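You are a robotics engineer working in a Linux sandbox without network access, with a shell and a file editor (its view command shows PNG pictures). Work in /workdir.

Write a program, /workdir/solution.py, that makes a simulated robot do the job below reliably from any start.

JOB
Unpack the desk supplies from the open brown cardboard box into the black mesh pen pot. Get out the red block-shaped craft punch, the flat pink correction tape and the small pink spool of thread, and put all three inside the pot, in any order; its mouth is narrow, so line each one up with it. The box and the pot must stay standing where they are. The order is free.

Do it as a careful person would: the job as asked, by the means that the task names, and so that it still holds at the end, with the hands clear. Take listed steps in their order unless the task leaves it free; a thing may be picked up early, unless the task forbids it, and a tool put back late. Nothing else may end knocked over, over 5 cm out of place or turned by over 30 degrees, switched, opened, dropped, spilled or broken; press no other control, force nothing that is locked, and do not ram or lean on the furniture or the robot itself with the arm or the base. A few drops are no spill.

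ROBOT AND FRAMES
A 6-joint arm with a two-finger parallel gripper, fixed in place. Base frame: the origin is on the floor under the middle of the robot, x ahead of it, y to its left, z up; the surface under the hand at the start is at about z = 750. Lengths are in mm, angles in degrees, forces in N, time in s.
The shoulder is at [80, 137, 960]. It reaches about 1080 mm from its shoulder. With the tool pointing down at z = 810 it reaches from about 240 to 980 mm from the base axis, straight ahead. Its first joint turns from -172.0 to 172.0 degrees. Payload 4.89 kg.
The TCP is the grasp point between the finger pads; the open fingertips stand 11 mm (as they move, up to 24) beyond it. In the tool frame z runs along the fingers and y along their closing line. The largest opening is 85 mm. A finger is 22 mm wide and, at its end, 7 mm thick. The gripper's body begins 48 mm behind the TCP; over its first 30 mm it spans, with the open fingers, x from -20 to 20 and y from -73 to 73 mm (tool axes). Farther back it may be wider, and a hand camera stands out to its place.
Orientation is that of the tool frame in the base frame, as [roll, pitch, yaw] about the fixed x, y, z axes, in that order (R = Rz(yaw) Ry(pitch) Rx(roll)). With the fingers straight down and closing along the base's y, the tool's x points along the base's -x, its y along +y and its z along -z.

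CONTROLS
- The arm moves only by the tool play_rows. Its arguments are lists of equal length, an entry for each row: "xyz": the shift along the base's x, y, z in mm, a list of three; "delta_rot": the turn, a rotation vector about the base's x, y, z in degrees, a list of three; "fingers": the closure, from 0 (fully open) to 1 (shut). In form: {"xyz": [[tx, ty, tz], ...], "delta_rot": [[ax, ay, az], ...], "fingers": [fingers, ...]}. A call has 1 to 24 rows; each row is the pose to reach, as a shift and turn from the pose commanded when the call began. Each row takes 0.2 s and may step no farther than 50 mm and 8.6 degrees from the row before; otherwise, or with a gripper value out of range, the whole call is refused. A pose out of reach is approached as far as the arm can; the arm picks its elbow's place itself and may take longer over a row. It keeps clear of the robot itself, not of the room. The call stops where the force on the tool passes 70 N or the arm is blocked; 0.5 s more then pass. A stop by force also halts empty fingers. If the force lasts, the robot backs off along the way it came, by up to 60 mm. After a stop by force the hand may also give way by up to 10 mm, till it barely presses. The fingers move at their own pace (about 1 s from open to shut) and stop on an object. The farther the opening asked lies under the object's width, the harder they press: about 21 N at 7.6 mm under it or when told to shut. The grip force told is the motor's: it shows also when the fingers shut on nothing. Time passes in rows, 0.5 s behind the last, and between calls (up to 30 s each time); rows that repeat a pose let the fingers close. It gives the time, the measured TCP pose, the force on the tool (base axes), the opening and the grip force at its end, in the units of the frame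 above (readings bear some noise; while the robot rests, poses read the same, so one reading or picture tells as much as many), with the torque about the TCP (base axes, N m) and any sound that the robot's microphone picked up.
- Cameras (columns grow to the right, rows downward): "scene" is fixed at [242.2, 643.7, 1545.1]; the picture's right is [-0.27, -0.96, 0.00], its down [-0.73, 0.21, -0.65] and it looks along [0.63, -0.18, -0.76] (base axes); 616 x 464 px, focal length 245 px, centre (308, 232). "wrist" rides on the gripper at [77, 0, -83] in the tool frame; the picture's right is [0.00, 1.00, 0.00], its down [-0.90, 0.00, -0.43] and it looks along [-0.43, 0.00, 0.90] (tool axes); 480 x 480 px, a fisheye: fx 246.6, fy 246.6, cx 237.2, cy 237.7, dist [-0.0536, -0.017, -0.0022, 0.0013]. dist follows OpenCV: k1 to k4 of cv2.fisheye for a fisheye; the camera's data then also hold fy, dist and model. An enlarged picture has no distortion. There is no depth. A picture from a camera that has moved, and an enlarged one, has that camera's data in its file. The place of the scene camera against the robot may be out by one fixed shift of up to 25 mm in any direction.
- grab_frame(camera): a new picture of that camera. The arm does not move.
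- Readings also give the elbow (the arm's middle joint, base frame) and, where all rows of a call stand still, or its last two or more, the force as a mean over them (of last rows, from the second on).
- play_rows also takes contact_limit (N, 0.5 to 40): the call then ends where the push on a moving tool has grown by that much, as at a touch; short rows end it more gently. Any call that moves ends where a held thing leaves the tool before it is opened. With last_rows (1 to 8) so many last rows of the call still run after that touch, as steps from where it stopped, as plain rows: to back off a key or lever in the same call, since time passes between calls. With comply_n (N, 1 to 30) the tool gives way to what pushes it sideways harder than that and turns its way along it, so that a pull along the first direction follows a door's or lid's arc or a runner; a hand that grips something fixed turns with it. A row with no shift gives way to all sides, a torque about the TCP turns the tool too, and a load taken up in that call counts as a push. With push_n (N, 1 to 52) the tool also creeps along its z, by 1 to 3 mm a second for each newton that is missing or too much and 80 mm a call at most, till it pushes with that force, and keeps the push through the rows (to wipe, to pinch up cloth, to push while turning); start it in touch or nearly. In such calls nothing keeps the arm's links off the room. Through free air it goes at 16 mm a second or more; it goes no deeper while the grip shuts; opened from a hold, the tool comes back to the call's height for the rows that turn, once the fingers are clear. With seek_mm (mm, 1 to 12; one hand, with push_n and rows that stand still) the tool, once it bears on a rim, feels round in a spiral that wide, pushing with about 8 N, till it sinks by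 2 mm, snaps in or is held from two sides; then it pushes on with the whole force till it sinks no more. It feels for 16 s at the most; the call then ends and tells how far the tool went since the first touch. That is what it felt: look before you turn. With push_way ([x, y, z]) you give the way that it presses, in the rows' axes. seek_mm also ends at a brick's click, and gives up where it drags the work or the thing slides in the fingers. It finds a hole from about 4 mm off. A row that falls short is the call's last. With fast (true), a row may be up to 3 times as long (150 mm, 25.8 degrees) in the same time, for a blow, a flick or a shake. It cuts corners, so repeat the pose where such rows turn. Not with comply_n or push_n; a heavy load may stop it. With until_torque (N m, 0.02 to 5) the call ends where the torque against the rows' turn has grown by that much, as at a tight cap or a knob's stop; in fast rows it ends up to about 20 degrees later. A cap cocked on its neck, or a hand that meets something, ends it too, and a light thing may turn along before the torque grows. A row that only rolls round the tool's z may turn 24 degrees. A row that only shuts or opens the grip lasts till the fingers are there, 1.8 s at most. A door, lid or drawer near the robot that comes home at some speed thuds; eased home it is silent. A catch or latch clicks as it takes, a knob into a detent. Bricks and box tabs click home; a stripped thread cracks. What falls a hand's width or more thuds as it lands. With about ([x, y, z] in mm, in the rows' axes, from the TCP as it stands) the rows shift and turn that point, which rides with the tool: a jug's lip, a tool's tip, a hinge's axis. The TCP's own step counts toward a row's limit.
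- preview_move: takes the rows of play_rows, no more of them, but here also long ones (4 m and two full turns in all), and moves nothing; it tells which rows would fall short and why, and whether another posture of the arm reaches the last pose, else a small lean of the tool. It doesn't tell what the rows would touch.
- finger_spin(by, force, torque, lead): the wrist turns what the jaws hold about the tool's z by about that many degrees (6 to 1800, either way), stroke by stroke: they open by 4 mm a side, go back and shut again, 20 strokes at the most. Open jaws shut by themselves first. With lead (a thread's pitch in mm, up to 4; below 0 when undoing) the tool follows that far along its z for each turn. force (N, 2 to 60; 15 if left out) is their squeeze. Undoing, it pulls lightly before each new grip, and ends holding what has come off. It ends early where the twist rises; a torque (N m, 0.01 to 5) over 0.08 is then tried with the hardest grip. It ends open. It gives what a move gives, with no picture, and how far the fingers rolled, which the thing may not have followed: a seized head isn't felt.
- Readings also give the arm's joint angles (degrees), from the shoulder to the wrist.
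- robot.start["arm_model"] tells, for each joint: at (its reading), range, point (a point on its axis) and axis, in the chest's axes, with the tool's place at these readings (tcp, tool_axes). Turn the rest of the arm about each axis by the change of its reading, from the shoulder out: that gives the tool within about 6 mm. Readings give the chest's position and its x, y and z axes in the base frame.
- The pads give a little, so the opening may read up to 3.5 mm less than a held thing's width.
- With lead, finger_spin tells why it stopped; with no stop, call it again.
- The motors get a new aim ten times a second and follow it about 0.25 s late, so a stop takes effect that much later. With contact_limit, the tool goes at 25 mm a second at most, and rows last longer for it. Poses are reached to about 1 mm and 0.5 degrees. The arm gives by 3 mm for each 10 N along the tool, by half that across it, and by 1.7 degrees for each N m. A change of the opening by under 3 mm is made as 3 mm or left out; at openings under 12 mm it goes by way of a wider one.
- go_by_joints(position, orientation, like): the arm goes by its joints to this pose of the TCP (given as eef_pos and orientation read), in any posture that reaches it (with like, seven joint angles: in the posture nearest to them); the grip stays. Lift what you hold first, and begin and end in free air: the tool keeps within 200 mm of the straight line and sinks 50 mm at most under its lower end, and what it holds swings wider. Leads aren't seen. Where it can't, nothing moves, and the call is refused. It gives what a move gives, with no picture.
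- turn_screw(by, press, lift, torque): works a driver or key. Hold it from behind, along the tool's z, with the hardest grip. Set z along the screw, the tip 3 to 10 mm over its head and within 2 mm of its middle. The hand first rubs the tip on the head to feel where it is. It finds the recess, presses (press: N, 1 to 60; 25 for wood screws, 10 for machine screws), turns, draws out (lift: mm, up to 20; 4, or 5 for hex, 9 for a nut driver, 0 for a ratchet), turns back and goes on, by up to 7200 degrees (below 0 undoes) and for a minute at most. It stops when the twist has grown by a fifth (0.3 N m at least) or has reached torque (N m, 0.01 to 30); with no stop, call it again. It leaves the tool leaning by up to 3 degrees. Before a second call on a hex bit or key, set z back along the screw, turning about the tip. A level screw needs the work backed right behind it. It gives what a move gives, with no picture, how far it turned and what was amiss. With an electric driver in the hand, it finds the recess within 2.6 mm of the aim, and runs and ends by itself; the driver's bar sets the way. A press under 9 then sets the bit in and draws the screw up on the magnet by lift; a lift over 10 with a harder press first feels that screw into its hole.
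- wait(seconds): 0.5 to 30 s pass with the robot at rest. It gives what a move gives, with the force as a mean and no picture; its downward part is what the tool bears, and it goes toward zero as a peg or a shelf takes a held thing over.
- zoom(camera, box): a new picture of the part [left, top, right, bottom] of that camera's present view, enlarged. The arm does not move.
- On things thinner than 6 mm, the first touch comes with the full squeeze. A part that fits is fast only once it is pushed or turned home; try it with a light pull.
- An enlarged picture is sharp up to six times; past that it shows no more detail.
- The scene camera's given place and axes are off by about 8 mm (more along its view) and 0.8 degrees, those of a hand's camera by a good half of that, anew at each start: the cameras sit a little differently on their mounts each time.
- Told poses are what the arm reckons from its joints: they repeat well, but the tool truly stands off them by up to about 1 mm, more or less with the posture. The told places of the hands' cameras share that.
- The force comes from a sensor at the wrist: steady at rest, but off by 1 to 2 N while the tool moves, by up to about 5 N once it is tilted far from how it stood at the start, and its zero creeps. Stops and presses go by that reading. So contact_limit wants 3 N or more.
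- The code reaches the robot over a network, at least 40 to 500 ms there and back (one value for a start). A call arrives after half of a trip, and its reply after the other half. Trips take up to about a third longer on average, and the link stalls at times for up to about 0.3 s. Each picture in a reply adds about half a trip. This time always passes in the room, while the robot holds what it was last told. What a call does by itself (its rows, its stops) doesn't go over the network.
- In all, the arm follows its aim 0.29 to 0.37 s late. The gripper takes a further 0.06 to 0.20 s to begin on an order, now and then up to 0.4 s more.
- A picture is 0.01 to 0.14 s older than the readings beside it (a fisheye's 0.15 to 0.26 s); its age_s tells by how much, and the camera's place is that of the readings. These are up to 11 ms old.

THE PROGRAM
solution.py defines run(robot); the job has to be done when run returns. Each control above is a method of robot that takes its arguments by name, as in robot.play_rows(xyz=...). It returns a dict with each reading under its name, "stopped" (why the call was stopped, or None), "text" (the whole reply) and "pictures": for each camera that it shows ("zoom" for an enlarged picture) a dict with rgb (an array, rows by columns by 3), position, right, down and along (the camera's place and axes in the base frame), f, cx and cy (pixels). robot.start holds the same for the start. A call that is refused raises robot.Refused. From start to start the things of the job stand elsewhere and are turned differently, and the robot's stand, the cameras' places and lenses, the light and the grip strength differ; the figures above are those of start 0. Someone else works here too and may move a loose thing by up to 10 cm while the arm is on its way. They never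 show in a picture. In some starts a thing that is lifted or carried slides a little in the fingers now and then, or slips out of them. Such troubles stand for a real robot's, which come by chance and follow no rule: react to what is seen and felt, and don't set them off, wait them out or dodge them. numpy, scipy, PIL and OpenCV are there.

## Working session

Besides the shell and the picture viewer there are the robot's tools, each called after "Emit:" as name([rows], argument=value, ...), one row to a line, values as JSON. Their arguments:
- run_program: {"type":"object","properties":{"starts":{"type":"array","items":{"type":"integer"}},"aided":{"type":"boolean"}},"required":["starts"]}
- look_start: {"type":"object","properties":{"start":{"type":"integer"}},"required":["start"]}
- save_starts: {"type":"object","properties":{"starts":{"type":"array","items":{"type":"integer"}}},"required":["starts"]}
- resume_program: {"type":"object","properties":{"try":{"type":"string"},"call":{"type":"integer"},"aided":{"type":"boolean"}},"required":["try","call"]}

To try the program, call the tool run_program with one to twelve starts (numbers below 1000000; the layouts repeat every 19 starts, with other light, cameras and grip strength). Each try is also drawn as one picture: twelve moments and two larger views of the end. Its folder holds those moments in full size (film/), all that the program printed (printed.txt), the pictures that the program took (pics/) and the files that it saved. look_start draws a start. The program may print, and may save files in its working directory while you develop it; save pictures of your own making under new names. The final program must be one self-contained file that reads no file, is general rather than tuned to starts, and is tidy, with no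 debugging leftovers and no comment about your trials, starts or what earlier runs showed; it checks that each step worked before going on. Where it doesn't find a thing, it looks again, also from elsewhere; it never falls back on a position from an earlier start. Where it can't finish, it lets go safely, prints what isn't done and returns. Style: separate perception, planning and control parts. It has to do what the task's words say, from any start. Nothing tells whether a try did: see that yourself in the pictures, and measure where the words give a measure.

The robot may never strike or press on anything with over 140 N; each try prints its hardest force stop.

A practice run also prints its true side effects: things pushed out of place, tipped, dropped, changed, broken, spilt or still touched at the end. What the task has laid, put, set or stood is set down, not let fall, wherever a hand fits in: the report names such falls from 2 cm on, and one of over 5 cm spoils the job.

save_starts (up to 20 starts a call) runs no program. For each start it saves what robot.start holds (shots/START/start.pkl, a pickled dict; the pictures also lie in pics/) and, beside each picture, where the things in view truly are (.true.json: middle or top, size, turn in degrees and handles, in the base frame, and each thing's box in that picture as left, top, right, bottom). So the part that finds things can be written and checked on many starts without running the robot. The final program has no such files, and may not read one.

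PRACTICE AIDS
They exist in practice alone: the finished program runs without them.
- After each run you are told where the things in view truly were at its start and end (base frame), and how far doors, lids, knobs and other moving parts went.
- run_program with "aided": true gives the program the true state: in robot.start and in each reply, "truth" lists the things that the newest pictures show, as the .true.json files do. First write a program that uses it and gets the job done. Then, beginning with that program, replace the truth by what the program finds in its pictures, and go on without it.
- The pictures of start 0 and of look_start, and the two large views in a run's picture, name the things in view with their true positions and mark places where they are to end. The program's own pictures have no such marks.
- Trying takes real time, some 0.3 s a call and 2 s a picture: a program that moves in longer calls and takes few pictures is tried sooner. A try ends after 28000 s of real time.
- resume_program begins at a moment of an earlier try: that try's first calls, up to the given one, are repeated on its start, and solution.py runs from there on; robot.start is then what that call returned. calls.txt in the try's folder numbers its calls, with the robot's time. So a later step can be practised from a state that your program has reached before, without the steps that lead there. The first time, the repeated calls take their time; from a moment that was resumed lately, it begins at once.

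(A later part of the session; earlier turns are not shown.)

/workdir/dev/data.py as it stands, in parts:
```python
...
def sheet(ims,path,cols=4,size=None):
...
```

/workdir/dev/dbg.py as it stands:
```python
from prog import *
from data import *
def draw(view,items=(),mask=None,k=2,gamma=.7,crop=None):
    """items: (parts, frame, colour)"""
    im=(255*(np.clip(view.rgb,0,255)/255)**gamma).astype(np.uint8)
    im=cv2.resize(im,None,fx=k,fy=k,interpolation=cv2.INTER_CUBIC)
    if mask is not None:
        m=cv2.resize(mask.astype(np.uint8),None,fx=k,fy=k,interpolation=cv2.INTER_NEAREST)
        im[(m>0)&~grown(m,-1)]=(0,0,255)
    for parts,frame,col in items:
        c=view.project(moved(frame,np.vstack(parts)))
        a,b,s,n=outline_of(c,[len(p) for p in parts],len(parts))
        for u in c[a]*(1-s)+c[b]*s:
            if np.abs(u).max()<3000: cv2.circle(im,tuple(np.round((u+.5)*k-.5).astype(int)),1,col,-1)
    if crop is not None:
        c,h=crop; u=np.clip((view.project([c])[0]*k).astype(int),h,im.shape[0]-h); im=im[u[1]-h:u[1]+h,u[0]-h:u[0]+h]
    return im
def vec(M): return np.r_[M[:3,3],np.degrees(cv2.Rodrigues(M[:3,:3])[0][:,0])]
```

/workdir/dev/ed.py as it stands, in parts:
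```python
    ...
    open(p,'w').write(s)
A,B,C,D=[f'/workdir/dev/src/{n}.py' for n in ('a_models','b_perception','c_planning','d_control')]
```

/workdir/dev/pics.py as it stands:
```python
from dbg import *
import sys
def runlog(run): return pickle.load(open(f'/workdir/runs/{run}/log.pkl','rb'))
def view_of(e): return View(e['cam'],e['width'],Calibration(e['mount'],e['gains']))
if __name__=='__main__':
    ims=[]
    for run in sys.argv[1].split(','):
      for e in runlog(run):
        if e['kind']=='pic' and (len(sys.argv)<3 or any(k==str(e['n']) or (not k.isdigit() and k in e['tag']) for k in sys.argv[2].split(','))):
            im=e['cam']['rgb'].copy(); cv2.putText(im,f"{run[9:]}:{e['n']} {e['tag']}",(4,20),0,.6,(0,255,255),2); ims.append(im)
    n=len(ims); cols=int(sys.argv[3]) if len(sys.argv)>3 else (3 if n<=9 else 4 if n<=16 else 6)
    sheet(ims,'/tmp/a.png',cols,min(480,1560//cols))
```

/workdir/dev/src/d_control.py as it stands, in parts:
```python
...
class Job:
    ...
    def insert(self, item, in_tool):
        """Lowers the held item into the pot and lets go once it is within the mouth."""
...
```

Emit:
run_program(starts=[2,3,8,11,13,16,18,23], aided=true)

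```text
start 2: the program ran to its end; ended at 474 s after 235 calls; force stops 0; side effects: none; picture: runs/011_start2/film.png
truly, at the start (base frame, mm): correction tape middle [640.0, 110.0, 760.0], turned -90.0 degrees; pen pot middle [661.0, -82.0, 799.0], turned 42.0 degrees; craft punch middle [640.0, 200.0, 765.0], turned -90.0 degrees; thread spool middle [640.0, 285.0, 774.0], turned -90.0 degrees; sachets stock box middle [640.0, 200.0, 808.0], turned 0.0 degrees; punch button middle [638.0, 200.0, 785.0], slid to -0.0 (shut 0.0, open 6.0)
truly, at the end (base frame, mm): correction tape middle [653.0, -77.0, 799.0], turned -105.0 degrees; pen pot middle [660.0, -78.0, 799.0], turned 44.0 degrees; craft punch middle [668.0, -75.0, 766.0], turned 31.0 degrees; thread spool middle [652.0, 88.0, 767.0], turned -1.0 degrees; sachets stock box middle [640.0, 200.0, 808.0], turned 0.0 degrees; punch button middle [669.0, -77.0, 785.0], slid to -0.0 (shut 0.0, open 6.0); bead bracelet middle [860.0, 76.0, 755.0], turned -90.0 degrees; reading sticker middle [868.0, 144.0, 750.0], turned -90.0 degrees; blossom note pack middle [867.0, 219.0, 751.0], turned -90.0 degrees; flower ruler middle [901.0, 24.0, 751.0], turned -89.0 degrees; review notepad middle [879.0, -52.0, 752.0], turned -89.0 degrees; bouquet sticker middle [926.0, 84.0, 750.0], turned -90.0 degrees; library card sticker middle [927.0, 139.0, 750.0], turned -90.0 degrees; coffee sticker middle [927.0, 220.0, 751.0], turned -90.0 degrees; potion sticker middle [978.0, 166.0, 750.0], turned -90.0 degrees; dark rose sticker middle [979.0, -15.0, 750.0], turned -90.0 degrees
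truly, parts that move: punch button slides from 0 (shut) to 6 (open) mm: -0 at the start, -0 to -0 on the way, -0 at the end
The correction tape: it does not lie as it did.
The thread spool: it did not go into the pot's mouth.
The thread spool: stopped in row 20: the held thing left the tool; the commanded pose is now the measured one.
The thread spool: it does not lie as it did.
The thread spool: it does not lie as it did.
The thread spool: it does not lie as it did.
The thread spool: it does not lie as it did.
The thread spool: it does not lie as it did.
The thread spool: it does not lie as it did.
The thread spool: it does not lie as it did.
The thread spool: it does not lie as it did.
The thread spool: it does not lie as it did.
The thread spool: it does not lie as it did.
Not in the pot: thread spool.
calls 235 t 473.5 real 752

start 3: the program ran to its end; ended at 246 s after 111 calls; force stops 0; side effects: none; picture: runs/011_start3/film.png
truly, at the start (base frame, mm): correction tape middle [690.0, 60.0, 760.0], turned -90.0 degrees; pen pot middle [594.0, -244.0, 799.0], turned 92.0 degrees; craft punch middle [690.0, 150.0, 765.0], turned -90.0 degrees; thread spool middle [690.0, 235.0, 774.0], turned -90.0 degrees; sachets stock box middle [690.0, 150.0, 808.0], turned 0.0 degrees; punch button middle [688.0, 150.0, 785.0], slid to -0.0 (shut 0.0, open 6.0)
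truly, at the end (base frame, mm): correction tape middle [588.0, -242.0, 798.0], turned -116.0 degrees; pen pot middle [593.0, -244.0, 799.0], turned 92.0 degrees; craft punch middle [594.0, -251.0, 766.0], turned 4.0 degrees; thread spool middle [594.0, -256.0, 818.0], turned -131.0 degrees; sachets stock box middle [690.0, 150.0, 808.0], turned 0.0 degrees; review notepad middle [929.0, -102.0, 752.0], turned -89.0 degrees; chilli sticker sheet middle [939.0, -220.0, 750.0], its own corners [[848.0, -160.0, 750.0], [851.0, -283.0, 751.0], [1030.0, -280.0, 750.0], [1027.0, -156.0, 750.0]], 100% lying open; eye patch sachet middle [920.0, -335.0, 754.0], turned -85.0 degrees; tube cap middle [971.0, -275.0, 764.0], turned 87.0 degrees; bead bracelet middle [910.0, 26.0, 755.0], turned -90.0 degrees; flower ruler middle [951.0, -26.0, 751.0], turned -89.0 degrees
truly, parts that move: punch button slides from 0 (shut) to 6 (open) mm: -0 at the start, -0 to -0 on the way, -0 at the end
The correction tape: stopped in row 5: the held thing left the tool; the commanded pose is now the measured one.
All three things are in the pot.
calls 111 t 246.0 real 405

start 8: the program ran to its end; ended at 221 s after 96 calls; force stops 0; side effects: none; picture: runs/011_start8/film.png
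truly, at the start (base frame, mm): correction tape middle [640.0, 160.0, 760.0], turned -90.0 degrees; pen pot middle [704.0, -109.0, 799.0], turned -161.0 degrees; craft punch middle [640.0, 250.0, 765.0], turned -90.0 degrees; thread spool middle [640.0, 335.0, 774.0], turned -90.0 degrees
truly, at the end (base frame, mm): correction tape middle [702.0, -107.0, 802.0], turned -122.0 degrees; pen pot middle [704.0, -109.0, 799.0], turned -161.0 degrees; craft punch middle [701.0, -105.0, 766.0], turned 160.0 degrees; thread spool middle [703.0, -121.0, 820.0], turned -107.0 degrees; review notepad middle [879.0, -2.0, 752.0], turned -89.0 degrees; chilli sticker sheet middle [889.0, -120.0, 750.0], its own corners [[798.0, -60.0, 750.0], [801.0, -183.0, 751.0], [979.0, -180.0, 750.0], [977.0, -57.0, 750.0]], 100% lying open; tube cap middle [921.0, -175.0, 764.0], turned 87.0 degrees; flower ruler middle [901.0, 74.0, 751.0], turned -89.0 degrees; bead bracelet middle [860.0, 126.0, 755.0], turned -90.0 degrees; eye patch sachet middle [870.0, -235.0, 754.0], turned -85.0 degrees; cushion sticker middle [985.0, -12.0, 750.0], turned -90.0 degrees; hand cream tube middle [977.0, -178.0, 760.0], turned 87.0 degrees; dark rose sticker middle [979.0, 35.0, 750.0], turned -90.0 degrees; sachets stock box middle [640.0, 250.0, 808.0], turned 0.0 degrees; bouquet sticker middle [926.0, 134.0, 750.0], turned -90.0 degrees; reading sticker middle [868.0, 194.0, 750.0], turned -90.0 degrees
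truly, parts that move: punch button slides from 0 (shut) to 6 (open) mm: -0 at the start, -0 to -0 on the way, -0 at the end
All three things are in the pot.
calls 96 t 220.7 real 334

start 11: the program ran to its end; ended at 1079 s after 442 calls; force stops 0; side effects: none; picture: runs/011_start11/film.png
truly, at the start (base frame, mm): correction tape middle [640.0, 110.0, 760.0], turned -90.0 degrees; pen pot middle [676.0, -315.0, 799.0], turned 16.0 degrees; craft punch middle [640.0, 200.0, 765.0], turned -90.0 degrees; thread spool middle [640.0, 285.0, 774.0], turned -90.0 degrees
truly, at the end (base frame, mm): correction tape middle [673.0, -312.0, 804.0], turned -113.0 degrees; pen pot middle [676.0, -313.0, 799.0], turned 16.0 degrees; craft punch middle [673.0, -316.0, 766.0], turned -9.0 degrees; thread spool middle [669.0, -187.0, 764.0], turned 161.0 degrees; chilli sticker sheet middle [889.0, -170.0, 750.0], its own corners [[798.0, -110.0, 750.0], [801.0, -233.0, 751.0], [979.0, -230.0, 750.0], [977.0, -107.0, 750.0]], 100% lying open; eye patch sachet middle [870.0, -285.0, 754.0], turned -85.0 degrees; tube cap middle [921.0, -225.0, 764.0], turned 87.0 degrees; review notepad middle [879.0, -52.0, 752.0], turned -89.0 degrees; face mask sachet middle [879.0, -375.0, 751.0], turned -88.0 degrees; hand cream tube middle [977.0, -228.0, 760.0], turned 87.0 degrees; flower ruler middle [901.0, 24.0, 751.0], turned -89.0 degrees; bead bracelet middle [860.0, 76.0, 755.0], turned -90.0 degrees; lip mask sachet middle [992.0, -285.0, 752.0], turned -89.0 degrees; cushion sticker middle [985.0, -62.0, 750.0], turned -90.0 degrees; dark rose sticker middle [979.0, -15.0, 750.0], turned -90.0 degrees; sachets stock box middle [640.0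, 200.0, 808.0], turned 0.0 degrees
truly, parts that move: punch button slides from 0 (shut) to 6 (open) mm: -0 at the start, -0 to 0.3 on the way, 0 at the end
The correction tape: it is no longer between the fingers.
The correction tape: the thing slipped out.
The correction tape: stopped in row 11: the held thing left the tool; the commanded pose is now the measured one.
The thread spool: it did not go into the pot's mouth.
The thread spool: the grip is not as wide as the thing.
The thread spool: the grip is not as wide as the thing.
The thread spool: the grip is not as wide as the thing.
The thread spool: the grip is not as wide as the thing.
The thread spool: it did not go into the pot's mouth.
The thread spool: it did not go into the pot's mouth.
The thread spool: stopped in row 6: the held thing left the tool; the commanded pose is now the measured one.
The thread spool: the grip is not as wide as the thing.
The thread spool: the grip is not as wide as the thing.
The thread spool: the grip is not as wide as the thing.
The thread spool: the grip is not as wide as the thing.
While getting clear: stopped in row 8: the held thing left the tool; the commanded pose is now the measured one.
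Not in the pot: thread spool.
calls 442 t 1079.0 real 1417

start 13: the program ran to its end; ended at 266 s after 124 calls; force stops 0; side effects: none; picture: runs/011_start13/film.png
truly, at the start (base frame, mm): correction tape middle [690.0, 110.0, 760.0], turned -90.0 degrees; pen pot middle [744.0, -127.0, 799.0], turned -70.0 degrees; craft punch middle [690.0, 200.0, 765.0], turned -90.0 degrees; thread spool middle [690.0, 285.0, 774.0], turned -90.0 degrees
truly, at the end (base frame, mm): correction tape middle [738.0, -125.0, 798.0], turned -130.0 degrees; pen pot middle [742.0, -128.0, 799.0], turned -71.0 degrees; craft punch middle [743.0, -134.0, 766.0], turned 5.0 degrees; thread spool middle [740.0, -132.0, 819.0], turned -178.0 degrees; punch button middle [743.0, -136.0, 785.0], slid to -0.0 (shut 0.0, open 6.0); review notepad middle [929.0, -52.0, 752.0], turned -89.0 degrees; chilli sticker sheet middle [939.0, -170.0, 750.0], its own corners [[848.0, -110.0, 750.0], [851.0, -233.0, 751.0], [1029.0, -230.0, 750.0], [1027.0, -107.0, 750.0]], 100% lying open; bead bracelet middle [910.0, 76.0, 755.0], turned -90.0 degrees; flower ruler middle [951.0, 24.0, 751.0], turned -89.0 degrees; sachets stock box middle [690.0, 200.0, 808.0], turned 0.0 degrees; tube cap middle [971.0, -225.0, 764.0], turned 87.0 degrees; eye patch sachet middle [920.0, -285.0, 754.0], turned -85.0 degrees; reading sticker middle [918.0, 144.0, 750.0], turned -90.0 degrees; bouquet sticker middle [976.0, 84.0, 750.0], turned -90.0 degrees; cushion sticker middle [1035.0, -62.0, 750.0], turned -90.0 degrees; dark rose sticker middle [1029.0, -15.0, 750.0], turned -90.0 degrees
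truly, parts that move: punch button slides from 0 (shut) to 6 (open) mm: -0 at the start, -0 to -0 on the way, -0 at the end
The correction tape: stopped in row 10: the held thing left the tool; the commanded pose is now the measured one.
The correction tape: stopped in row 8: the held thing left the tool; the commanded pose is now the measured one.
All three things are in the pot.
calls 124 t 266.1 real 387

start 16: the program ran to its end; ended at 298 s after 141 calls; force stops 0; side effects: none; picture: runs/011_start16/film.png
truly, at the start (base frame, mm): correction tape middle [690.0, 110.0, 760.0], turned -90.0 degrees; pen pot middle [615.0, -186.0, 799.0], turned -16.0 degrees; craft punch middle [690.0, 200.0, 765.0], turned -90.0 degrees; thread spool middle [690.0, 285.0, 774.0], turned -90.0 degrees
truly, at the end (base frame, mm): correction tape middle [607.0, -185.0, 798.0], turned -105.0 degrees; pen pot middle [613.0, -186.0, 799.0], turned -16.0 degrees; craft punch middle [610.0, -188.0, 766.0], turned -15.0 degrees; thread spool middle [623.0, 72.0, 767.0], turned 104.0 degrees; sachets stock box middle [690.0, 200.0, 808.0], turned 0.0 degrees; blossom note pack middle [917.0, 219.0, 751.0], turned -90.0 degrees; reading sticker middle [918.0, 144.0, 750.0], turned -90.0 degrees; torn sticker middle [895.0, 322.0, 750.0], turned -78.0 degrees; bead bracelet middle [910.0, 76.0, 755.0], turned -90.0 degrees; coffee sticker middle [977.0, 220.0, 751.0], turned -90.0 degrees; library card sticker middle [977.0, 139.0, 750.0], turned -90.0 degrees; box lid middle [935.0, 445.0, 847.0], turned -90.0 degrees; bouquet sticker middle [976.0, 84.0, 750.0], turned -90.0 degrees; flower ruler middle [951.0, 24.0, 751.0], turned -89.0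 degrees; gift box middle [935.0, 445.0, 798.0], turned -90.0 degrees; love sticker middle [1028.0, 218.0, 750.0], turned -90.0 degrees
truly, parts that move: punch button slides from 0 (shut) to 6 (open) mm: -0 at the start, -0 to -0 on the way, -0 at the end
The craft punch: it does not lie as it did.
The thread spool: stopped in row 15: the held thing left the tool; the commanded pose is now the measured one.
The thread spool: there is no room for the fingers at it.
The thread spool: there is no room for the fingers at it.
The thread spool: there is no room for the fingers at it.
The thread spool: there is no room for the fingers at it.
The thread spool: there is no room for the fingers at it.
The thread spool: there is no room for the fingers at it.
The thread spool: there is no room for the fingers at it.
The thread spool: there is no room for the fingers at it.
The thread spool: there is no room for the fingers at it.
The thread spool: there is no room for the fingers at it.
The thread spool: there is no room for the fingers at it.
Not in the pot: thread spool.
calls 141 t 298.3 real 491

start 18: the program ran to its end; ended at 200 s after 96 calls; force stops 0; side effects: none; picture: runs/011_start18/film.png
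truly, at the start (base frame, mm): correction tape middle [640.0, 110.0, 760.0], turned -90.0 degrees; pen pot middle [699.0, -342.0, 799.0], turned 170.0 degrees; craft punch middle [640.0, 200.0, 765.0], turned -90.0 degrees; thread spool middle [640.0, 285.0, 774.0], turned -90.0 degrees
truly, at the end (base frame, mm): correction tape middle [697.0, -340.0, 798.0], turned -126.0 degrees; pen pot middle [700.0, -342.0, 799.0], turned 170.0 degrees; craft punch middle [702.0, -343.0, 766.0], turned -2.0 degrees; thread spool middle [702.0, -355.0, 817.0], turned -39.0 degrees; eye patch sachet middle [870.0, -285.0, 754.0], turned -85.0 degrees; face mask sachet middle [879.0, -374.0, 751.0], turned -88.0 degrees; tube cap middle [921.0, -225.0, 764.0], turned 87.0 degrees; chilli sticker sheet middle [889.0, -170.0, 750.0], its own corners [[798.0, -110.0, 750.0], [801.0, -233.0, 751.0], [980.0, -230.0, 750.0], [977.0, -106.0, 750.0]], 100% lying open; hand cream tube middle [977.0, -228.0, 760.0], turned 87.0 degrees; lip mask sachet middle [992.0, -285.0, 752.0], turned -89.0 degrees; review notepad middle [879.0, -52.0, 752.0], turned -89.0 degrees; towel bear middle [1024.0, -397.0, 772.0]; shower steamer middle [1046.0, -325.0, 760.0], turned -90.0 degrees; cushion sticker middle [985.0, -62.0, 750.0], turned -90.0 degrees; index tab pack middle [1062.0, -174.0, 751.0], turned -91.0 degrees; organza sponge bag middle [1096.0, -249.0, 777.0], turned -90.0 degrees
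truly, parts that move: punch button slides from 0 (shut) to 6 (open) mm: -0 at the start, -0 to -0 on the way, -0 at the end
All three things are in the pot.
calls 96 t 199.8 real 334

start 23: the program ran to its end; ended at 197 s after 95 calls; force stops 0; side effects: none; picture: runs/011_start23/film.png
truly, at the start (base frame, mm): correction tape middle [590.0, 110.0, 760.0], turned -90.0 degrees; pen pot middle [492.0, -283.0, 799.0], turned 87.0 degrees; craft punch middle [590.0, 200.0, 765.0], turned -90.0 degrees; thread spool middle [590.0, 285.0, 774.0], turned -90.0 degrees; sachets stock box middle [590.0, 200.0, 808.0], turned 0.0 degrees; punch button middle [588.0, 200.0, 785.0], slid to -0.0 (shut 0.0, open 6.0); bead bracelet middle [810.0, 76.0, 755.0], turned -90.0 degrees; reading sticker middle [818.0, 144.0, 750.0], turned -90.0 degrees; review notepad middle [829.0, -52.0, 752.0], turned -89.0 degrees; flower ruler middle [851.0, 24.0, 751.0], turned -89.0 degrees; blossom note pack middle [817.0, 219.0, 751.0], turned -90.0 degrees; bouquet sticker middle [876.0, 84.0, 750.0], turned -90.0 degrees
truly, at the end (base frame, mm): correction tape middle [491.0, -281.0, 803.0], turned -115.0 degrees; pen pot middle [492.0, -283.0, 799.0], turned 87.0 degrees; craft punch middle [493.0, -284.0, 766.0], turned 1.0 degrees; thread spool middle [493.0, -295.0, 820.0], turned -96.0 degrees; eye patch sachet middle [820.0, -285.0, 754.0], turned -85.0 degrees; chilli sticker sheet middle [839.0, -170.0, 750.0], its own corners [[748.0, -110.0, 750.0], [751.0, -233.0, 751.0], [930.0, -230.0, 750.0], [927.0, -106.0, 750.0]], 100% lying open; face mask sachet middle [829.0, -374.0, 751.0], turned -88.0 degrees; tube cap middle [871.0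, -225.0, 764.0], turned 87.0 degrees; review notepad middle [829.0, -52.0, 752.0], turned -89.0 degrees
truly, parts that move: punch button slides from 0 (shut) to 6 (open) mm: -0 at the start, -0 to -0 on the way, -0 at the end
All three things are in the pot.
calls 95 t 197.0 real 333
```

```bash
cd /workdir; cat > dev/det.sh <<'E'
#!/bin/bash
# det.sh run from to : detail lines, compact
awk -v a=$2 -v b=$3 '{ if ($1 ~ /^[0-9]+$/) n=$1; if (n>=a && n<=b) print }' /workdir/runs/$1/detail.txt | sed -E 's/ \| k box[^|]*//; s/stopped in row/row/; s/the force on the tool changed.*/TOUCH/; s/ zz-?[01]\.[0-9]+//' | grep -v "find_box" | cut -c1-${4:-200}
E
chmod +x dev/det.sh; dev/det.sh 011_start2 68 128
```

```text
69 PIC line_up<insert f417 punch [669, -80, 766] y29 t0 |  tape [660, -17, 921] y-113 t20 | spool [640, 285, 774] y-90 t0 | n pot [661, -82, 799] y42 t0
    find_held  tape -> (<[-3.1, 0.5, 21.6] h0 xz0.52>, 0.86)
    find_pot -> ([660.8, -81.7], 0.90)
    plan_insertion  tape -> I[S[659.4, -84.8, 836.2] h270 t0 e897 i858]
71 t135.6 insert/feel [659.8, -85.1, 897.3] w34.5 F[-0.1, 0.1, 0.1]  
72 t140.3 insert/feel [659.6, -85.1, 848.5] w34.5 F[-0.3, 0.4, 0.0]  
73 t142.3 insert/feel [659.6, -84.9, 836.4] w34.5 F[-0.3, 0.3, 0.1]  
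74 PIC insert<pack f362 punch [669, -80, 766] y29 t0 |  tape [659, -80, 814] y-116 t32 | spool [640, 285, 774] y-90 t0 | n pot [661, -82, 799] y42 t0
    find_pot -> ([660.4, -80.8], 0.69)
75 t144.2 insert/set_opening [659.6, -84.9, 836.4] w39.7 F[-0.1, 0.3, 0.1]  
79 PIC over_pot<locate_pot f469 punch [668, -80, 766] y29 t0 |  tape [654, -81, 800] y-103 t40 | spool [640, 285, 774] y-90 t0 | n pot [660, -82, 799] y42 t0
    find_pot -> ([659.6, -81.3], 0.88)
    newly_in_pot  tape -> (1198, 0)
81 PIC survey<locate_in_box f247 punch [668, -80, 766] y29 t0 |  tape [654, -81, 800] y-103 t40 | spool [640, 285, 774] y-90 t0 | n pot [660, -82, 799] y42 t0
    find_item spool -> (<[639.0, 286.1, 774.5] h73 xz-1.00>, 0.73)
82 PIC sight<locate_in_box f1041 punch [668, -80, 766] y29 t0 |  tape [654, -81, 800] y-103 t40 | spool [640, 285, 774] y-90 t0 | n pot [660, -82, 799] y42 t0
    find_item spool -> (<[640.5, 286.1, 774.5] h74 xz-1.00>, 0.92)
    plan_grasp spool -> G[S[640.4, 274.2, 787.4] h90 t45 w28 c4.3]
    plan_grasp spool -> G[S[640.4, 274.2, 787.4] h90 t45 w28 c4.3]
83 t155.9 take/set_opening [673.1, 199.0, 979.2] w42.3 F[-0.5, -0.4, -0.5]  
85 t164.2 take/feel [640.7, 273.7, 837.4] w42.3 F[1.5, -1.8, 0.2]  
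86 t165.2 take/feel [640.6, 273.7, 837.2] w42.3 F[1.4, -1.8, 0.0]  
87 PIC sight<take f571 punch [668, -80, 766] y29 t0 |  tape [654, -81, 800] y-103 t40 | spool [640, 285, 774] y-90 t0 | n pot [660, -82, 799] y42 t0
    find_item spool -> (<[639.9, 284.5, 774.5] h178 xz-1.00>, 0.95)
    plan_grasp spool -> G[S[639.9, 272.5, 787.4] h90 t45 w28 c4.3]
88 t167.0 take/feel [639.7, 272.9, 828.2] w42.3 F[1.5, -1.8, -0.2]  
89 t170.2 take/feel [640.0, 272.6, 787.3] w42.3 F[1.5, -1.9, 0.2]  
90 PIC take<pack f367 punch [668, -80, 766] y29 t0 |  tape [654, -81, 800] y-103 t40 | spool [640, 285, 774] y-90 t0 | n pot [660, -82, 799] y42 t0
91 t172.2 take/set_opening [640.0, 272.6, 787.5] w27.3 F[1.5, -1.7, 0.6]  
95 PIC line_up<insert f392 punch [668, -80, 766] y29 t0 |  tape [654, -81, 800] y-103 t40 | spool [660, -16, 921] y90 t33 | n pot [660, -82, 799] y42 t0
    find_held spool -> (<[0.0, -0.1, 16.9] h-179 xz0.71>, 1.00)
    find_pot -> ([660.0, -82.2], 0.90)
    plan_insertion spool -> I[S[660.0, -82.2, 847.1] h270 t-12 e894 i853]
97 t186.7 insert/feel [660.0, -81.7, 894.8] w27.3 F[0.5, -0.5, -0.3]  
98 t190.9 insert/feel [660.2, -83.0, 855.4] w27.3 F[0.3, -0.2, -0.6] row 18: TOUCH
101 PIC line_up<insert f389 punch [668, -78, 766] y30 t0 |  tape [653, -80, 799] y-105 t30 | spool [660, -14, 922] y91 t40 | n pot [660, -81, 799] y43 t0
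    find_held spool -> (<[0.2, -0.1, 13.0] h-179 xz0.64>, 0.99)
    find_pot -> ([659.5, -80.8], 0.89)
    plan_insertion spool -> I[S[659.5, -80.4, 842.6] h270 t-10 e890 i849]
103 t199.8 insert/feel [659.4, -80.9, 889.2] w27.3 F[0.6, -0.1, -0.5]  
104 t203.9 insert/feel [659.5, -81.5, 852.5] w26.7 F[0.5, -0.6, -0.7] row 17: TOUCH
107 PIC line_up<insert f386 punch [668, -75, 766] y31 t0 |  tape [653, -77, 799] y-104 t28 | spool [660, -12, 921] y91 t46 | n pot [660, -78, 799] y44 t0
    find_held spool -> (<[-0.4, -0.1, 11.0] h-179 xz0.57>, 0.99)
    find_pot -> ([659.2, -78.0], 0.89)
    plan_insertion spool -> I[S[659.2, -77.7, 839.7] h270 t-9 e887 i847]
109 t212.6 insert/feel [658.9, -77.8, 887.1] w26.7 F[0.3, -0.3, -0.4]  
110 t216.7 insert/feel [659.3, -77.9, 849.5] w16.8 F[0.2, -0.3, -0.9] row 18: TOUCH
## The thread spool: it did not go into the pot's mouth.
114 t230.4 set_down/feel [639.4, 272.6, 839.0] w16.8 F[1.7, -1.3, -0.1]  
115 t233.2 set_down/feel [639.4, 272.6, 796.2] w16.8 F[1.6, -1.6, 0.0]  
116 t235.1 set_down/feel [639.1, 273.0, 788.6] w16.8 F[1.5, -1.7, -0.2]  
117 t237.2 set_down/set_opening [639.1, 273.0, 788.6] w41.5 F[1.7, -1.8, 0.1]  
119 t242.1 get_clear/set_opening [639.6, 272.6, 936.3] w85.3 F[1.4, -1.9, -0.9]  
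121 PIC survey<locate_in_box f247 punch [668, -75, 766] y31 t0 |  tape [653, -77, 799] y-105 t23 | spool [637, 272, 774] y-101 t0 | n pot [660, -78, 799] y44 t0
    find_item spool -> (<[635.3, 272.3, 774.5] h82 xz-1.00>, 0.68)
122 PIC sight<locate_in_box f1063 punch [668, -75, 766] y31 t0 |  tape [653, -77, 799] y-105 t23 | spool [637, 272, 774] y-101 t0 | n pot [660, -78, 799] y44 t0
    find_item spool -> (<[636.7, 272.7, 774.5] h74 xz-1.00>, 0.94)
    plan_grasp spool -> G[S[636.7, 260.7, 787.4] h90 t45 w28 c4.3]
    plan_grasp spool -> G[S[636.7, 260.7, 787.4] h90 t45 w28 c4.3]
123 t248.6 take/set_opening [673.0, 199.9, 979.1] w42.0 F[-0.3, -0.1, -0.7]  
125 t256.9 take/feel [637.2, 260.4, 837.6] w42.0 F[1.3, -1.6, 0.1]  
126 t257.9 take/feel [637.1, 260.4, 837.6] w42.0 F[1.6, -1.6, 0.1]  
127 PIC sight<take f571 punch [668, -75, 766] y31 t0 |  tape [653, -77, 799] y-105 t23 | spool [637, 272, 774] y-101 t0 | n pot [660, -78, 799] y44 t0
    find_item spool -> (<[636.6, 271.1, 774.5] h88 xz-1.00>, 0.95)
    plan_grasp spool -> G[S[636.6, 259.1, 787.4] h90 t45 w28 c4.3]
128 t259.8 take/feel [637.2, 259.1, 827.2] w42.0 F[1.7, -1.7, 0.0]  
```

```bash
cd /workdir; dev/det.sh 011_start2 129 158 | sed -E 's/punch \[[^|]*\|  tape \[[^|]*\| //; s/\| n pot.*//'; grep -h "PIC over_pot" runs/011_*/detail.txt | sed -E 's/ \| k box[^|]*//; s/PIC over_pot<locate_pot f[0-9]+//' | awk '{print}' | grep -v "tape \[6[49]0, [0-9]*0, 760\]" | grep "spool \[[0-9]*, [0-9]*, 774" | cut -c1-170
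```

```text
129 t263.1 take/feel [637.0, 259.2, 787.4] w42.0 F[1.6, -1.7, -0.1]  
130 PIC take<pack f367 spool [637, 272, 774] y-101 t0 
131 t265.1 take/set_opening [637.0, 259.2, 787.4] w27.3 F[1.8, -1.7, 0.1]  
133 t272.4 travel/move [654.5, 43.4, 937.9] w0.0 F[-0.9, 0.7, -0.8] row 20: the held thing left the tool; the command 
## The thread spool: row 20: the held thing left the tool; the commanded pose is now the measured one.
134 t275.0 get_clear/set_opening [654.2, 43.5, 938.2] w85.3 F[-0.9, 0.8, -0.9]  
136 PIC survey<locate_in_box f247 spool [652, 88, 767] y-1 t90 
    find_item spool -> (<[651.1, 87.3, 767.0] h89 xz0.00>, 0.63)
137 PIC sight<locate_in_box f1051 spool [652, 88, 767] y-1 t90 
    find_item spool -> (<[652.2, 88.9, 767.0] h89 xz0.00>, 0.84)
    plan_grasp spool -> G[S[652.2, 88.9, 786.9] h269 t0 w28 c0.2]
    plan_grasp spool -> G[S[652.2, 88.9, 786.9] h269 t0 w28 c0.2]
138 t280.3 take/set_opening [673.1, 199.9, 978.6] w42.0 F[0.2, -0.3, -0.6]  
140 t288.4 take/feel [651.5, 88.3, 837.0] w42.0 F[0.2, 0.4, 0.1]  
141 t289.5 take/feel [651.6, 88.3, 837.3] w42.0 F[0.4, 0.3, 0.1]  
142 PIC sight<take f617 spool [652, 88, 767] y-1 t90 
    find_item spool -> (None, 0.00)
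## The thread spool: it does not lie as it did.
144 t293.7 get_clear/set_opening [651.6, 88.4, 935.9] w85.3 F[0.1, 0.2, -0.4]  
146 PIC survey<locate_in_box f247 spool [652, 88, 767] y-1 t90 
    find_item spool -> (<[651.4, 87.2, 767.0] h89 xz0.00>, 0.60)
147 PIC sight<locate_in_box f1051 spool [652, 88, 767] y-1 t90 
    find_item spool -> (<[652.2, 88.7, 767.0] h89 xz0.00>, 0.84)
    plan_grasp spool -> G[S[652.2, 88.7, 786.9] h269 t0 w28 c0.2]
    plan_grasp spool -> G[S[652.2, 88.7, 786.9] h269 t0 w28 c0.2]
148 t300.1 take/set_opening [673.4, 199.3, 979.3] w41.5 F[-0.1, -0.3, -0.9]  
150 t308.2 take/feel [652.6, 88.8, 836.5] w41.5 F[0.2, 0.1, 0.2]  
151 t309.3 take/feel [652.6, 88.8, 836.8] w41.5 F[0.2, 0.3, 0.0]  
152 PIC sight<take f617 spool [652, 88, 767] y-1 t90 
    find_item spool -> (None, 0.00)
## The thread spool: it does not lie as it did.
154 t313.8 get_clear/set_opening [652.1, 88.8, 936.1] w85.3 F[0.3, 0.3, -0.7]  
156 PIC survey<locate_in_box f247 spool [652, 88, 767] y-1 t90 
    find_item spool -> (<[650.8, 87.4, 767.0] h88 xz0.00>, 0.68)
157 PIC sight<locate_in_box f1053 spool [652, 88, 767] y-1 t90 
    find_item spool -> (<[652.1, 89.4, 767.0] h89 xz0.00>, 0.84)
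    plan_grasp spool -> G[S[652.1, 89.4, 786.9] h269 t0 w28 c0.2]
    plan_grasp spool -> G[S[652.1, 89.4, 786.9] h269 t0 w28 c0.2]
158 t319.9 take/set_opening [672.8, 199.3, 978.7] w42.3 F[-0.2, -0.3, -0.7]  
97  punch [674, -318, 766] y-8 t0 |  tape [670, -104, 757] y-99 t0 | spool [640, 285, 774] y-90 t0 | n pot [676, -315, 799] y16 t0
123  punch [673, -319, 766] y-8 t0 |  tape [673, -315, 806] y-114 t18 | spool [640, 285, 774] y-90 t0 | n pot [676, -316, 799] y16 t0
97  punch [743, -134, 766] y5 t0 |  tape [738, -125, 798] y-129 t0 | spool [690, 285, 774] y-90 t0 | n pot [742, -128, 799] y-71 t0
21  punch [690, 200, 765] y-90 t0 | spool [690, 285, 774] y-90 t0 | n pot [615, -186, 799] y-16 t0
81  punch [610, -188, 766] y-15 t0 |  tape [607, -185, 798] y-105 t0 | spool [690, 285, 774] y-90 t0 | n pot [613, -186, 799] y-16 t0
69  punch [702, -343, 766] y-2 t0 |  tape [698, -340, 798] y-126 t0 | spool [640, 285, 774] y-90 t0 | n pot [700, -342, 799] y170 t0
79  punch [668, -80, 766] y29 t0 |  tape [654, -81, 800] y-103 t40 | spool [640, 285, 774] y-90 t0 | n pot [660, -82, 799] y42 t0
19  punch [590, 200, 765] y-90 t0 |  tape [590, 110, 760] y-90 t0 | spool [590, 285, 774] y-90 t0 | n pot [492, -283, 799] y87 t0
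44  punch [493, -284, 766] y1 t0 |  tape [590, 110, 760] y-90 t0 | spool [590, 285, 774] y-90 t0 | n pot [492, -283, 799] y87 t0
69  punch [493, -284, 766] y1 t0 |  tape [491, -281, 805] y-115 t16 | spool [590, 285, 774] y-90 t0 | n pot [492, -283, 799] y87 t0
84  punch [594, -251, 766] y4 t0 |  tape [588, -242, 798] y-115 t0 | spool [690, 235, 774] y-90 t0 | n pot [593, -244, 799] y92 t0
70  punch [701, -106, 766] y160 t0 |  tape [701, -108, 803] y-121 t17 | spool [640, 335, 774] y-90 t0 | n pot [704, -109, 799] y-161 t0
```

```bash
cd /workdir; dev/det.sh 011_start11 100 215 170| sed -E 's/punch \[[^|]*\| //; s/\| n pot.*//' | grep -v "take/feel\|set_down/feel\|find_pot"
```

```text
101 PIC sight<locate_on_table f853  tape [670, -104, 757] y-99 t0 | spool [640, 285, 774] y-90 t0 
    find_item  tape -> (<[669.6, -105.3, 757.0] h-75 xz0.00>, 0.88)
    plan_grasp  tape -> G[S[667.4, -97.0, 777.5] h285 t32 w36 c0.4]
    plan_grasp  tape -> G[S[667.4, -97.0, 777.5] h285 t32 w36 c0.4]
102 t235.2 take/set_opening [728.4, -105.7, 943.1] w49.2 F[-0.8, 1.0, -0.3]  
106 PIC sight<take f638  tape [670, -104, 757] y-99 t0 | spool [640, 285, 774] y-90 t0 
    find_item  tape -> (<[669.3, -103.9, 757.0] h-76 xz0.00>, 0.89)
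    plan_grasp  tape -> G[S[667.2, -95.5, 777.5] h284 t32 w36 c0.5]
109 PIC take<pack f414  tape [670, -104, 757] y-99 t0 | spool [640, 285, 774] y-90 t0 
110 t254.8 take/set_opening [667.4, -94.8, 777.7] w34.4 F[0.7, -0.4, 0.0]  
113 PIC line_up<insert f418  tape [676, -251, 921] y-115 t20 | spool [640, 285, 774] y-90 t0 
    find_held  tape -> (<[-1.8, 0.1, 20.5] h2 xz0.51>, 0.87)
    plan_insertion  tape -> I[S[674.7, -317.5, 835.3] h270 t-1 e896 i856]
115 t265.3 insert/feel [674.6, -317.6, 896.5] w34.4 F[-0.4, 0.4, 0.2]  
116 t270.2 insert/feel [674.9, -317.5, 847.1] w34.4 F[-0.3, 0.2, -0.9]  
117 t272.6 insert/feel [675.1, -317.4, 834.9] w34.4 F[-0.2, 0.0, -0.3]  
118 PIC insert<pack f353  tape [674, -314, 812] y-117 t33 | spool [640, 285, 774] y-90 t0 
119 t275.7 insert/set_opening [675.1, -317.4, 835.0] w39.5 F[-0.3, 0.0, 0.1]  
123 PIC over_pot<locate_pot f476  tape [673, -315, 806] y-114 t18 | spool [640, 285, 774] y-90 t0 
    newly_in_pot  tape -> (1096, 0)
125 PIC survey<locate_in_box f247  tape [673, -315, 806] y-114 t18 | spool [640, 285, 774] y-90 t0 
    find_item spool -> (<[638.0, 286.1, 774.5] h84 xz-1.00>, 0.65)
126 PIC sight<locate_in_box f1057  tape [673, -315, 806] y-114 t18 | spool [640, 285, 774] y-90 t0 
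    find_item spool -> (<[639.4, 286.7, 774.5] h76 xz-1.00>, 0.94)
    plan_grasp spool -> G[S[639.5, 274.8, 787.4] h91 t45 w28 c4.3]
    plan_grasp spool -> G[S[639.5, 274.8, 787.4] h91 t45 w28 c4.3]
127 t290.2 take/set_opening [673.6, 201.5, 979.6] w42.4 F[-1.2, 0.2, -0.7]  
131 PIC sight<take f591  tape [673, -315, 806] y-114 t18 | spool [640, 285, 774] y-90 t0 
    find_item spool -> (<[639.9, 282.4, 774.5] h119 xz-1.00>, 0.82)
    plan_grasp spool -> G[S[640.1, 270.4, 787.4] h91 t45 w28 c4.3]
134 PIC take<pack f390  tape [673, -315, 806] y-114 t18 | spool [640, 285, 774] y-90 t0 
135 t309.4 take/set_opening [639.6, 270.3, 787.6] w26.4 F[-1.9, 1.2, -0.2]  
139 PIC line_up<insert f397  tape [673, -315, 806] y-114 t18 | spool [676, -252, 920] y89 t33 
    find_held spool -> (<[1.5, 0.3, 16.2] h179 xz0.71>, 0.98)
    plan_insertion spool -> I[S[675.6, -314.8, 846.7] h270 t-12 e894 i852]
141 t325.6 insert/feel [676.0, -314.7, 893.7] w26.4 F[-1.2, 0.3, -0.2]  
142 t329.9 insert/feel [676.0, -315.0, 857.1] w16.7 F[-1.0, 0.4, -0.3] row 17: TOUCH
145 PIC line_up<insert f387  tape [674, -314, 805] y-114 t15 | spool [676, -252, 918] y57 t48 
    find_held spool -> (<[5.9, 0.2, 14.0] h178 xz0.57>, 0.94)
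    plan_insertion spool -> I[S[675.6, -311.7, 843.8] h270 t-9 e891 i851]
147 t340.1 insert/feel [676.1, -311.7, 891.0] w16.7 F[-0.7, -0.1, -0.2]  
148 t344.2 insert/feel [676.0, -312.1, 857.0] w16.7 F[-1.1, 0.5, -0.5] row 16: TOUCH
151 PIC line_up<insert f377  tape [674, -314, 804] y-114 t15 | spool [676, -249, 917] y57 t48 
    find_held spool -> (<[5.5, 0.1, 14.4] h178 xz0.56>, 0.98)
    plan_insertion spool -> I[S[675.8, -311.9, 843.9] h270 t-9 e891 i851]
153 t354.2 insert/feel [675.9, -311.9, 890.7] w16.7 F[-1.4, 0.2, -0.4]  
154 t358.4 insert/feel [675.8, -312.3, 856.1] w16.7 F[-0.8, 0.2, -0.2] row 17: TOUCH
## The thread spool: it did not go into the pot's mouth.
161 t380.4 set_down/set_opening [640.5, 270.8, 788.7] w42.4 F[-2.1, 0.9, -0.8]  
163 t385.7 get_clear/set_opening [640.4, 270.6, 936.5] w85.1 F[-2.0, 0.6, -1.0]  
165 PIC survey<locate_in_box f247  tape [674, -314, 804] y-114 t14 | spool [640, 282, 774] y-117 t0 
    find_item spool -> (<[638.2, 283.9, 774.5] h88 xz-1.00>, 0.63)
166 PIC sight<locate_in_box f1059  tape [674, -314, 804] y-114 t14 | spool [640, 282, 774] y-117 t0 
    find_item spool -> (<[639.0, 283.8, 774.5] h71 xz-1.00>, 0.95)
    plan_grasp spool -> G[S[639.1, 271.8, 787.4] h91 t45 w28 c4.3]
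    plan_grasp spool -> G[S[639.1, 271.8, 787.4] h91 t45 w28 c4.3]
167 t393.5 take/set_opening [672.8, 200.5, 979.2] w42.0 F[-1.2, 0.5, -0.3]  
171 PIC sight<take f591  tape [674, -314, 804] y-114 t14 | spool [640, 282, 774] y-117 t0 
    find_item spool -> (<[639.9, 279.6, 774.5] h113 xz-1.00>, 0.84)
    plan_grasp spool -> G[S[640.0, 267.6, 787.4] h91 t45 w28 c4.3]
174 PIC take<pack f390  tape [674, -314, 804] y-114 t14 | spool [640, 282, 774] y-117 t0 
175 t412.5 take/set_opening [639.5, 267.8, 787.5] w16.3 F[-2.7, 0.9, -0.2]  
## The thread spool: the grip is not as wide as the thing.
181 t429.5 set_down/set_opening [640.5, 267.8, 788.6] w42.4 F[-2.4, 0.9, -0.4]  
183 t435.0 get_clear/set_opening [640.2, 267.6, 936.1] w84.7 F[-2.2, 0.8, -1.3]  
185 PIC survey<locate_in_box f247  tape [674, -314, 804] y-114 t14 | spool [643, 283, 774] y-105 t0 
    find_item spool -> (<[642.2, 283.8, 774.5] h83 xz-1.00>, 0.65)
186 PIC sight<locate_in_box f1081  tape [674, -314, 804] y-114 t14 | spool [643, 283, 774] y-105 t0 
    find_item spool -> (<[641.8, 284.4, 774.5] h73 xz-1.00>, 0.95)
    plan_grasp spool -> G[S[641.9, 272.4, 787.4] h91 t45 w28 c4.3]
    plan_grasp spool -> G[S[641.9, 272.4, 787.4] h91 t45 w28 c4.3]
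187 t442.9 take/set_opening [673.4, 200.4, 979.8] w42.4 F[-1.0, 0.2, -0.3]  
191 PIC sight<take f591  tape [674, -314, 804] y-114 t14 | spool [643, 283, 774] y-105 t0 
    find_item spool -> (<[642.5, 280.2, 774.5] h111 xz-1.00>, 0.83)
    plan_grasp spool -> G[S[642.6, 268.2, 787.4] h91 t45 w28 c4.3]
194 PIC take<pack f390  tape [674, -314, 804] y-114 t14 | spool [643, 283, 774] y-105 t0 
195 t462.1 take/set_opening [642.8, 268.2, 787.2] w16.7 F[-2.6, 1.0, -0.2]  
## The thread spool: the grip is not as wide as the thing.
201 t478.9 set_down/set_opening [642.6, 269.1, 787.9] w42.4 F[-2.2, 1.3, -0.7]  
203 t484.2 get_clear/set_opening [642.2, 268.9, 936.5] w85.1 F[-1.5, 1.0, -1.4]  
205 PIC survey<locate_in_box f247  tape [674, -314, 804] y-114 t14 | spool [644, 285, 774] y-97 t0 
    find_item spool -> (<[642.8, 285.6, 774.5] h76 xz-1.00>, 0.65)
206 PIC sight<locate_in_box f1074  tape [674, -314, 804] y-114 t14 | spool [644, 285, 774] y-97 t0 
    find_item spool -> (<[642.5, 286.4, 774.5] h75 xz-1.00>, 0.94)
    plan_grasp spool -> G[S[639.6, 274.9, 787.4] h76 t45 w28 c4.3]
    plan_grasp spool -> G[S[639.6, 274.9, 787.4] h76 t45 w28 c4.3]
207 t492.0 take/set_opening [673.4, 201.1, 979.3] w42.8 F[-0.8, -0.1, 0.1]  
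211 PIC sight<take f591  tape [674, -314, 804] y-114 t14 | spool [644, 285, 774] y-97 t0 
    find_item spool -> (<[643.0, 282.3, 774.5] h125 xz-1.00>, 0.83)
    plan_grasp spool -> G[S[640.0, 270.7, 787.4] h76 t45 w28 c4.3]
214 PIC take<pack f390  tape [674, -314, 804] y-114 t14 | spool [644, 285, 774] y-97 t0 
215 t511.4 take/set_opening [640.4, 270.9, 787.2] w16.7 F[-1.4, 0.4, -0.1]  
## The thread spool: the grip is not as wide as the thing.
```

```bash
cd /workdir/dev; cat > /tmp/p.py <<'E'
import sys; sys.path.insert(0,'/workdir/dev')
from pics import *
ims=[]
for run,ns in (('011_start2',(87,137,142)),('011_start11',(126,131,134,171)),('011_start16',(95,96))):
    for e in runlog(run):
        if e['kind']=='pic' and e['n'] in ns:
            im=e['cam']['rgb'].copy(); cv2.putText(im,f"{run[9:]}:{e['n']} {e['tag']}",(4,20),0,.6,(0,255,255),2); ims.append(im)
sheet(ims,'/tmp/a.png',3,480)
E
python3 /tmp/p.py; cd ..; dev/det.sh 011_start16 82 104 170| sed -E 's/punch \[[^|]*\|  tape \[[^|]*\| //; s/\| n pot.*//'
```

```text
83 PIC survey<locate_in_box f247 spool [690, 285, 774] y-90 t0 
    find_item spool -> (<[690.4, 285.3, 774.5] h60 xz-1.00>, 0.80)
84 PIC sight<locate_in_box f1104 spool [690, 285, 774] y-90 t0 
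    find_item spool -> (<[691.0, 285.9, 774.5] h74 xz-1.00>, 0.94)
    plan_grasp spool -> G[S[690.9, 274.0, 787.4] h90 t45 w28 c4.3]
    plan_grasp spool -> G[S[690.9, 274.0, 787.4] h90 t45 w28 c4.3]
85 t170.9 take/set_opening [723.6, 198.6, 979.3] w42.0 F[0.1, -0.6, 0.2]  
87 t179.6 take/feel [692.2, 273.9, 837.9] w42.0 F[-0.2, -5.2, -0.4]  
88 t180.9 take/feel [692.2, 273.9, 837.9] w42.0 F[-0.5, -4.9, -0.4]  
89 PIC sight<take f639 spool [690, 285, 774] y-90 t0 
    find_item spool -> (<[689.9, 283.1, 774.5] h137 xz-1.00>, 0.94)
    plan_grasp spool -> G[S[689.9, 271.2, 787.4] h90 t45 w28 c4.3]
90 t183.2 take/feel [689.9, 270.8, 827.0] w42.0 F[-1.0, -5.1, -0.2]  
91 t186.7 take/feel [690.1, 271.0, 786.9] w42.0 F[-0.3, -5.3, -0.2]  
92 PIC take<pack f435 spool [690, 285, 774] y-90 t0 
93 t189.1 take/set_opening [690.1, 271.0, 787.1] w26.8 F[0.0, -4.8, 0.6]  
95 t195.8 travel/move [643.0, 39.7, 937.7] w0.0 F[0.2, -1.1, 0.9] row 15: the held thing left the tool; the command thud
## The thread spool: row 15: the held thing left the tool; the commanded pose is now the measured one.
96 t198.6 get_clear/set_opening [642.9, 39.8, 937.8] w85.1 F[0.4, -1.0, 1.0]  
98 PIC survey<locate_in_box f247 spool [623, 72, 767] y104 t90 
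    find_item spool -> (<[622.0, 70.6, 767.0] h-168 xz0.00>, 0.59)
99 PIC sight<locate_in_box f926 spool [623, 72, 767] y104 t90 
    find_item spool -> (<[622.4, 72.2, 767.0] h-167 xz0.00>, 0.86)
    plan_grasp spool -> None
    plan_drag spool -> None
## The thread spool: there is no room for the fingers at it.
100 t208.1 get_clear/set_opening [723.5, 198.7, 979.0] w85.1 F[0.0, -1.3, 0.5]  
102 PIC survey<locate_in_box f247 spool [623, 72, 767] y104 t90 
    find_item spool -> (<[622.0, 71.0, 767.0] h-168 xz0.00>, 0.53)
103 PIC sight<locate_in_box f931 spool [623, 72, 767] y104 t90 
    find_item spool -> (<[623.5, 72.6, 767.0] h-167 xz0.00>, 0.83)
    plan_grasp spool -> None
    plan_drag spool -> None
## The thread spool: there is no room for the fingers at it.
104 t216.9 get_clear/set_opening [723.4, 198.9, 979.0] w85.1 F[0.0, -0.7, 0.8]  
```

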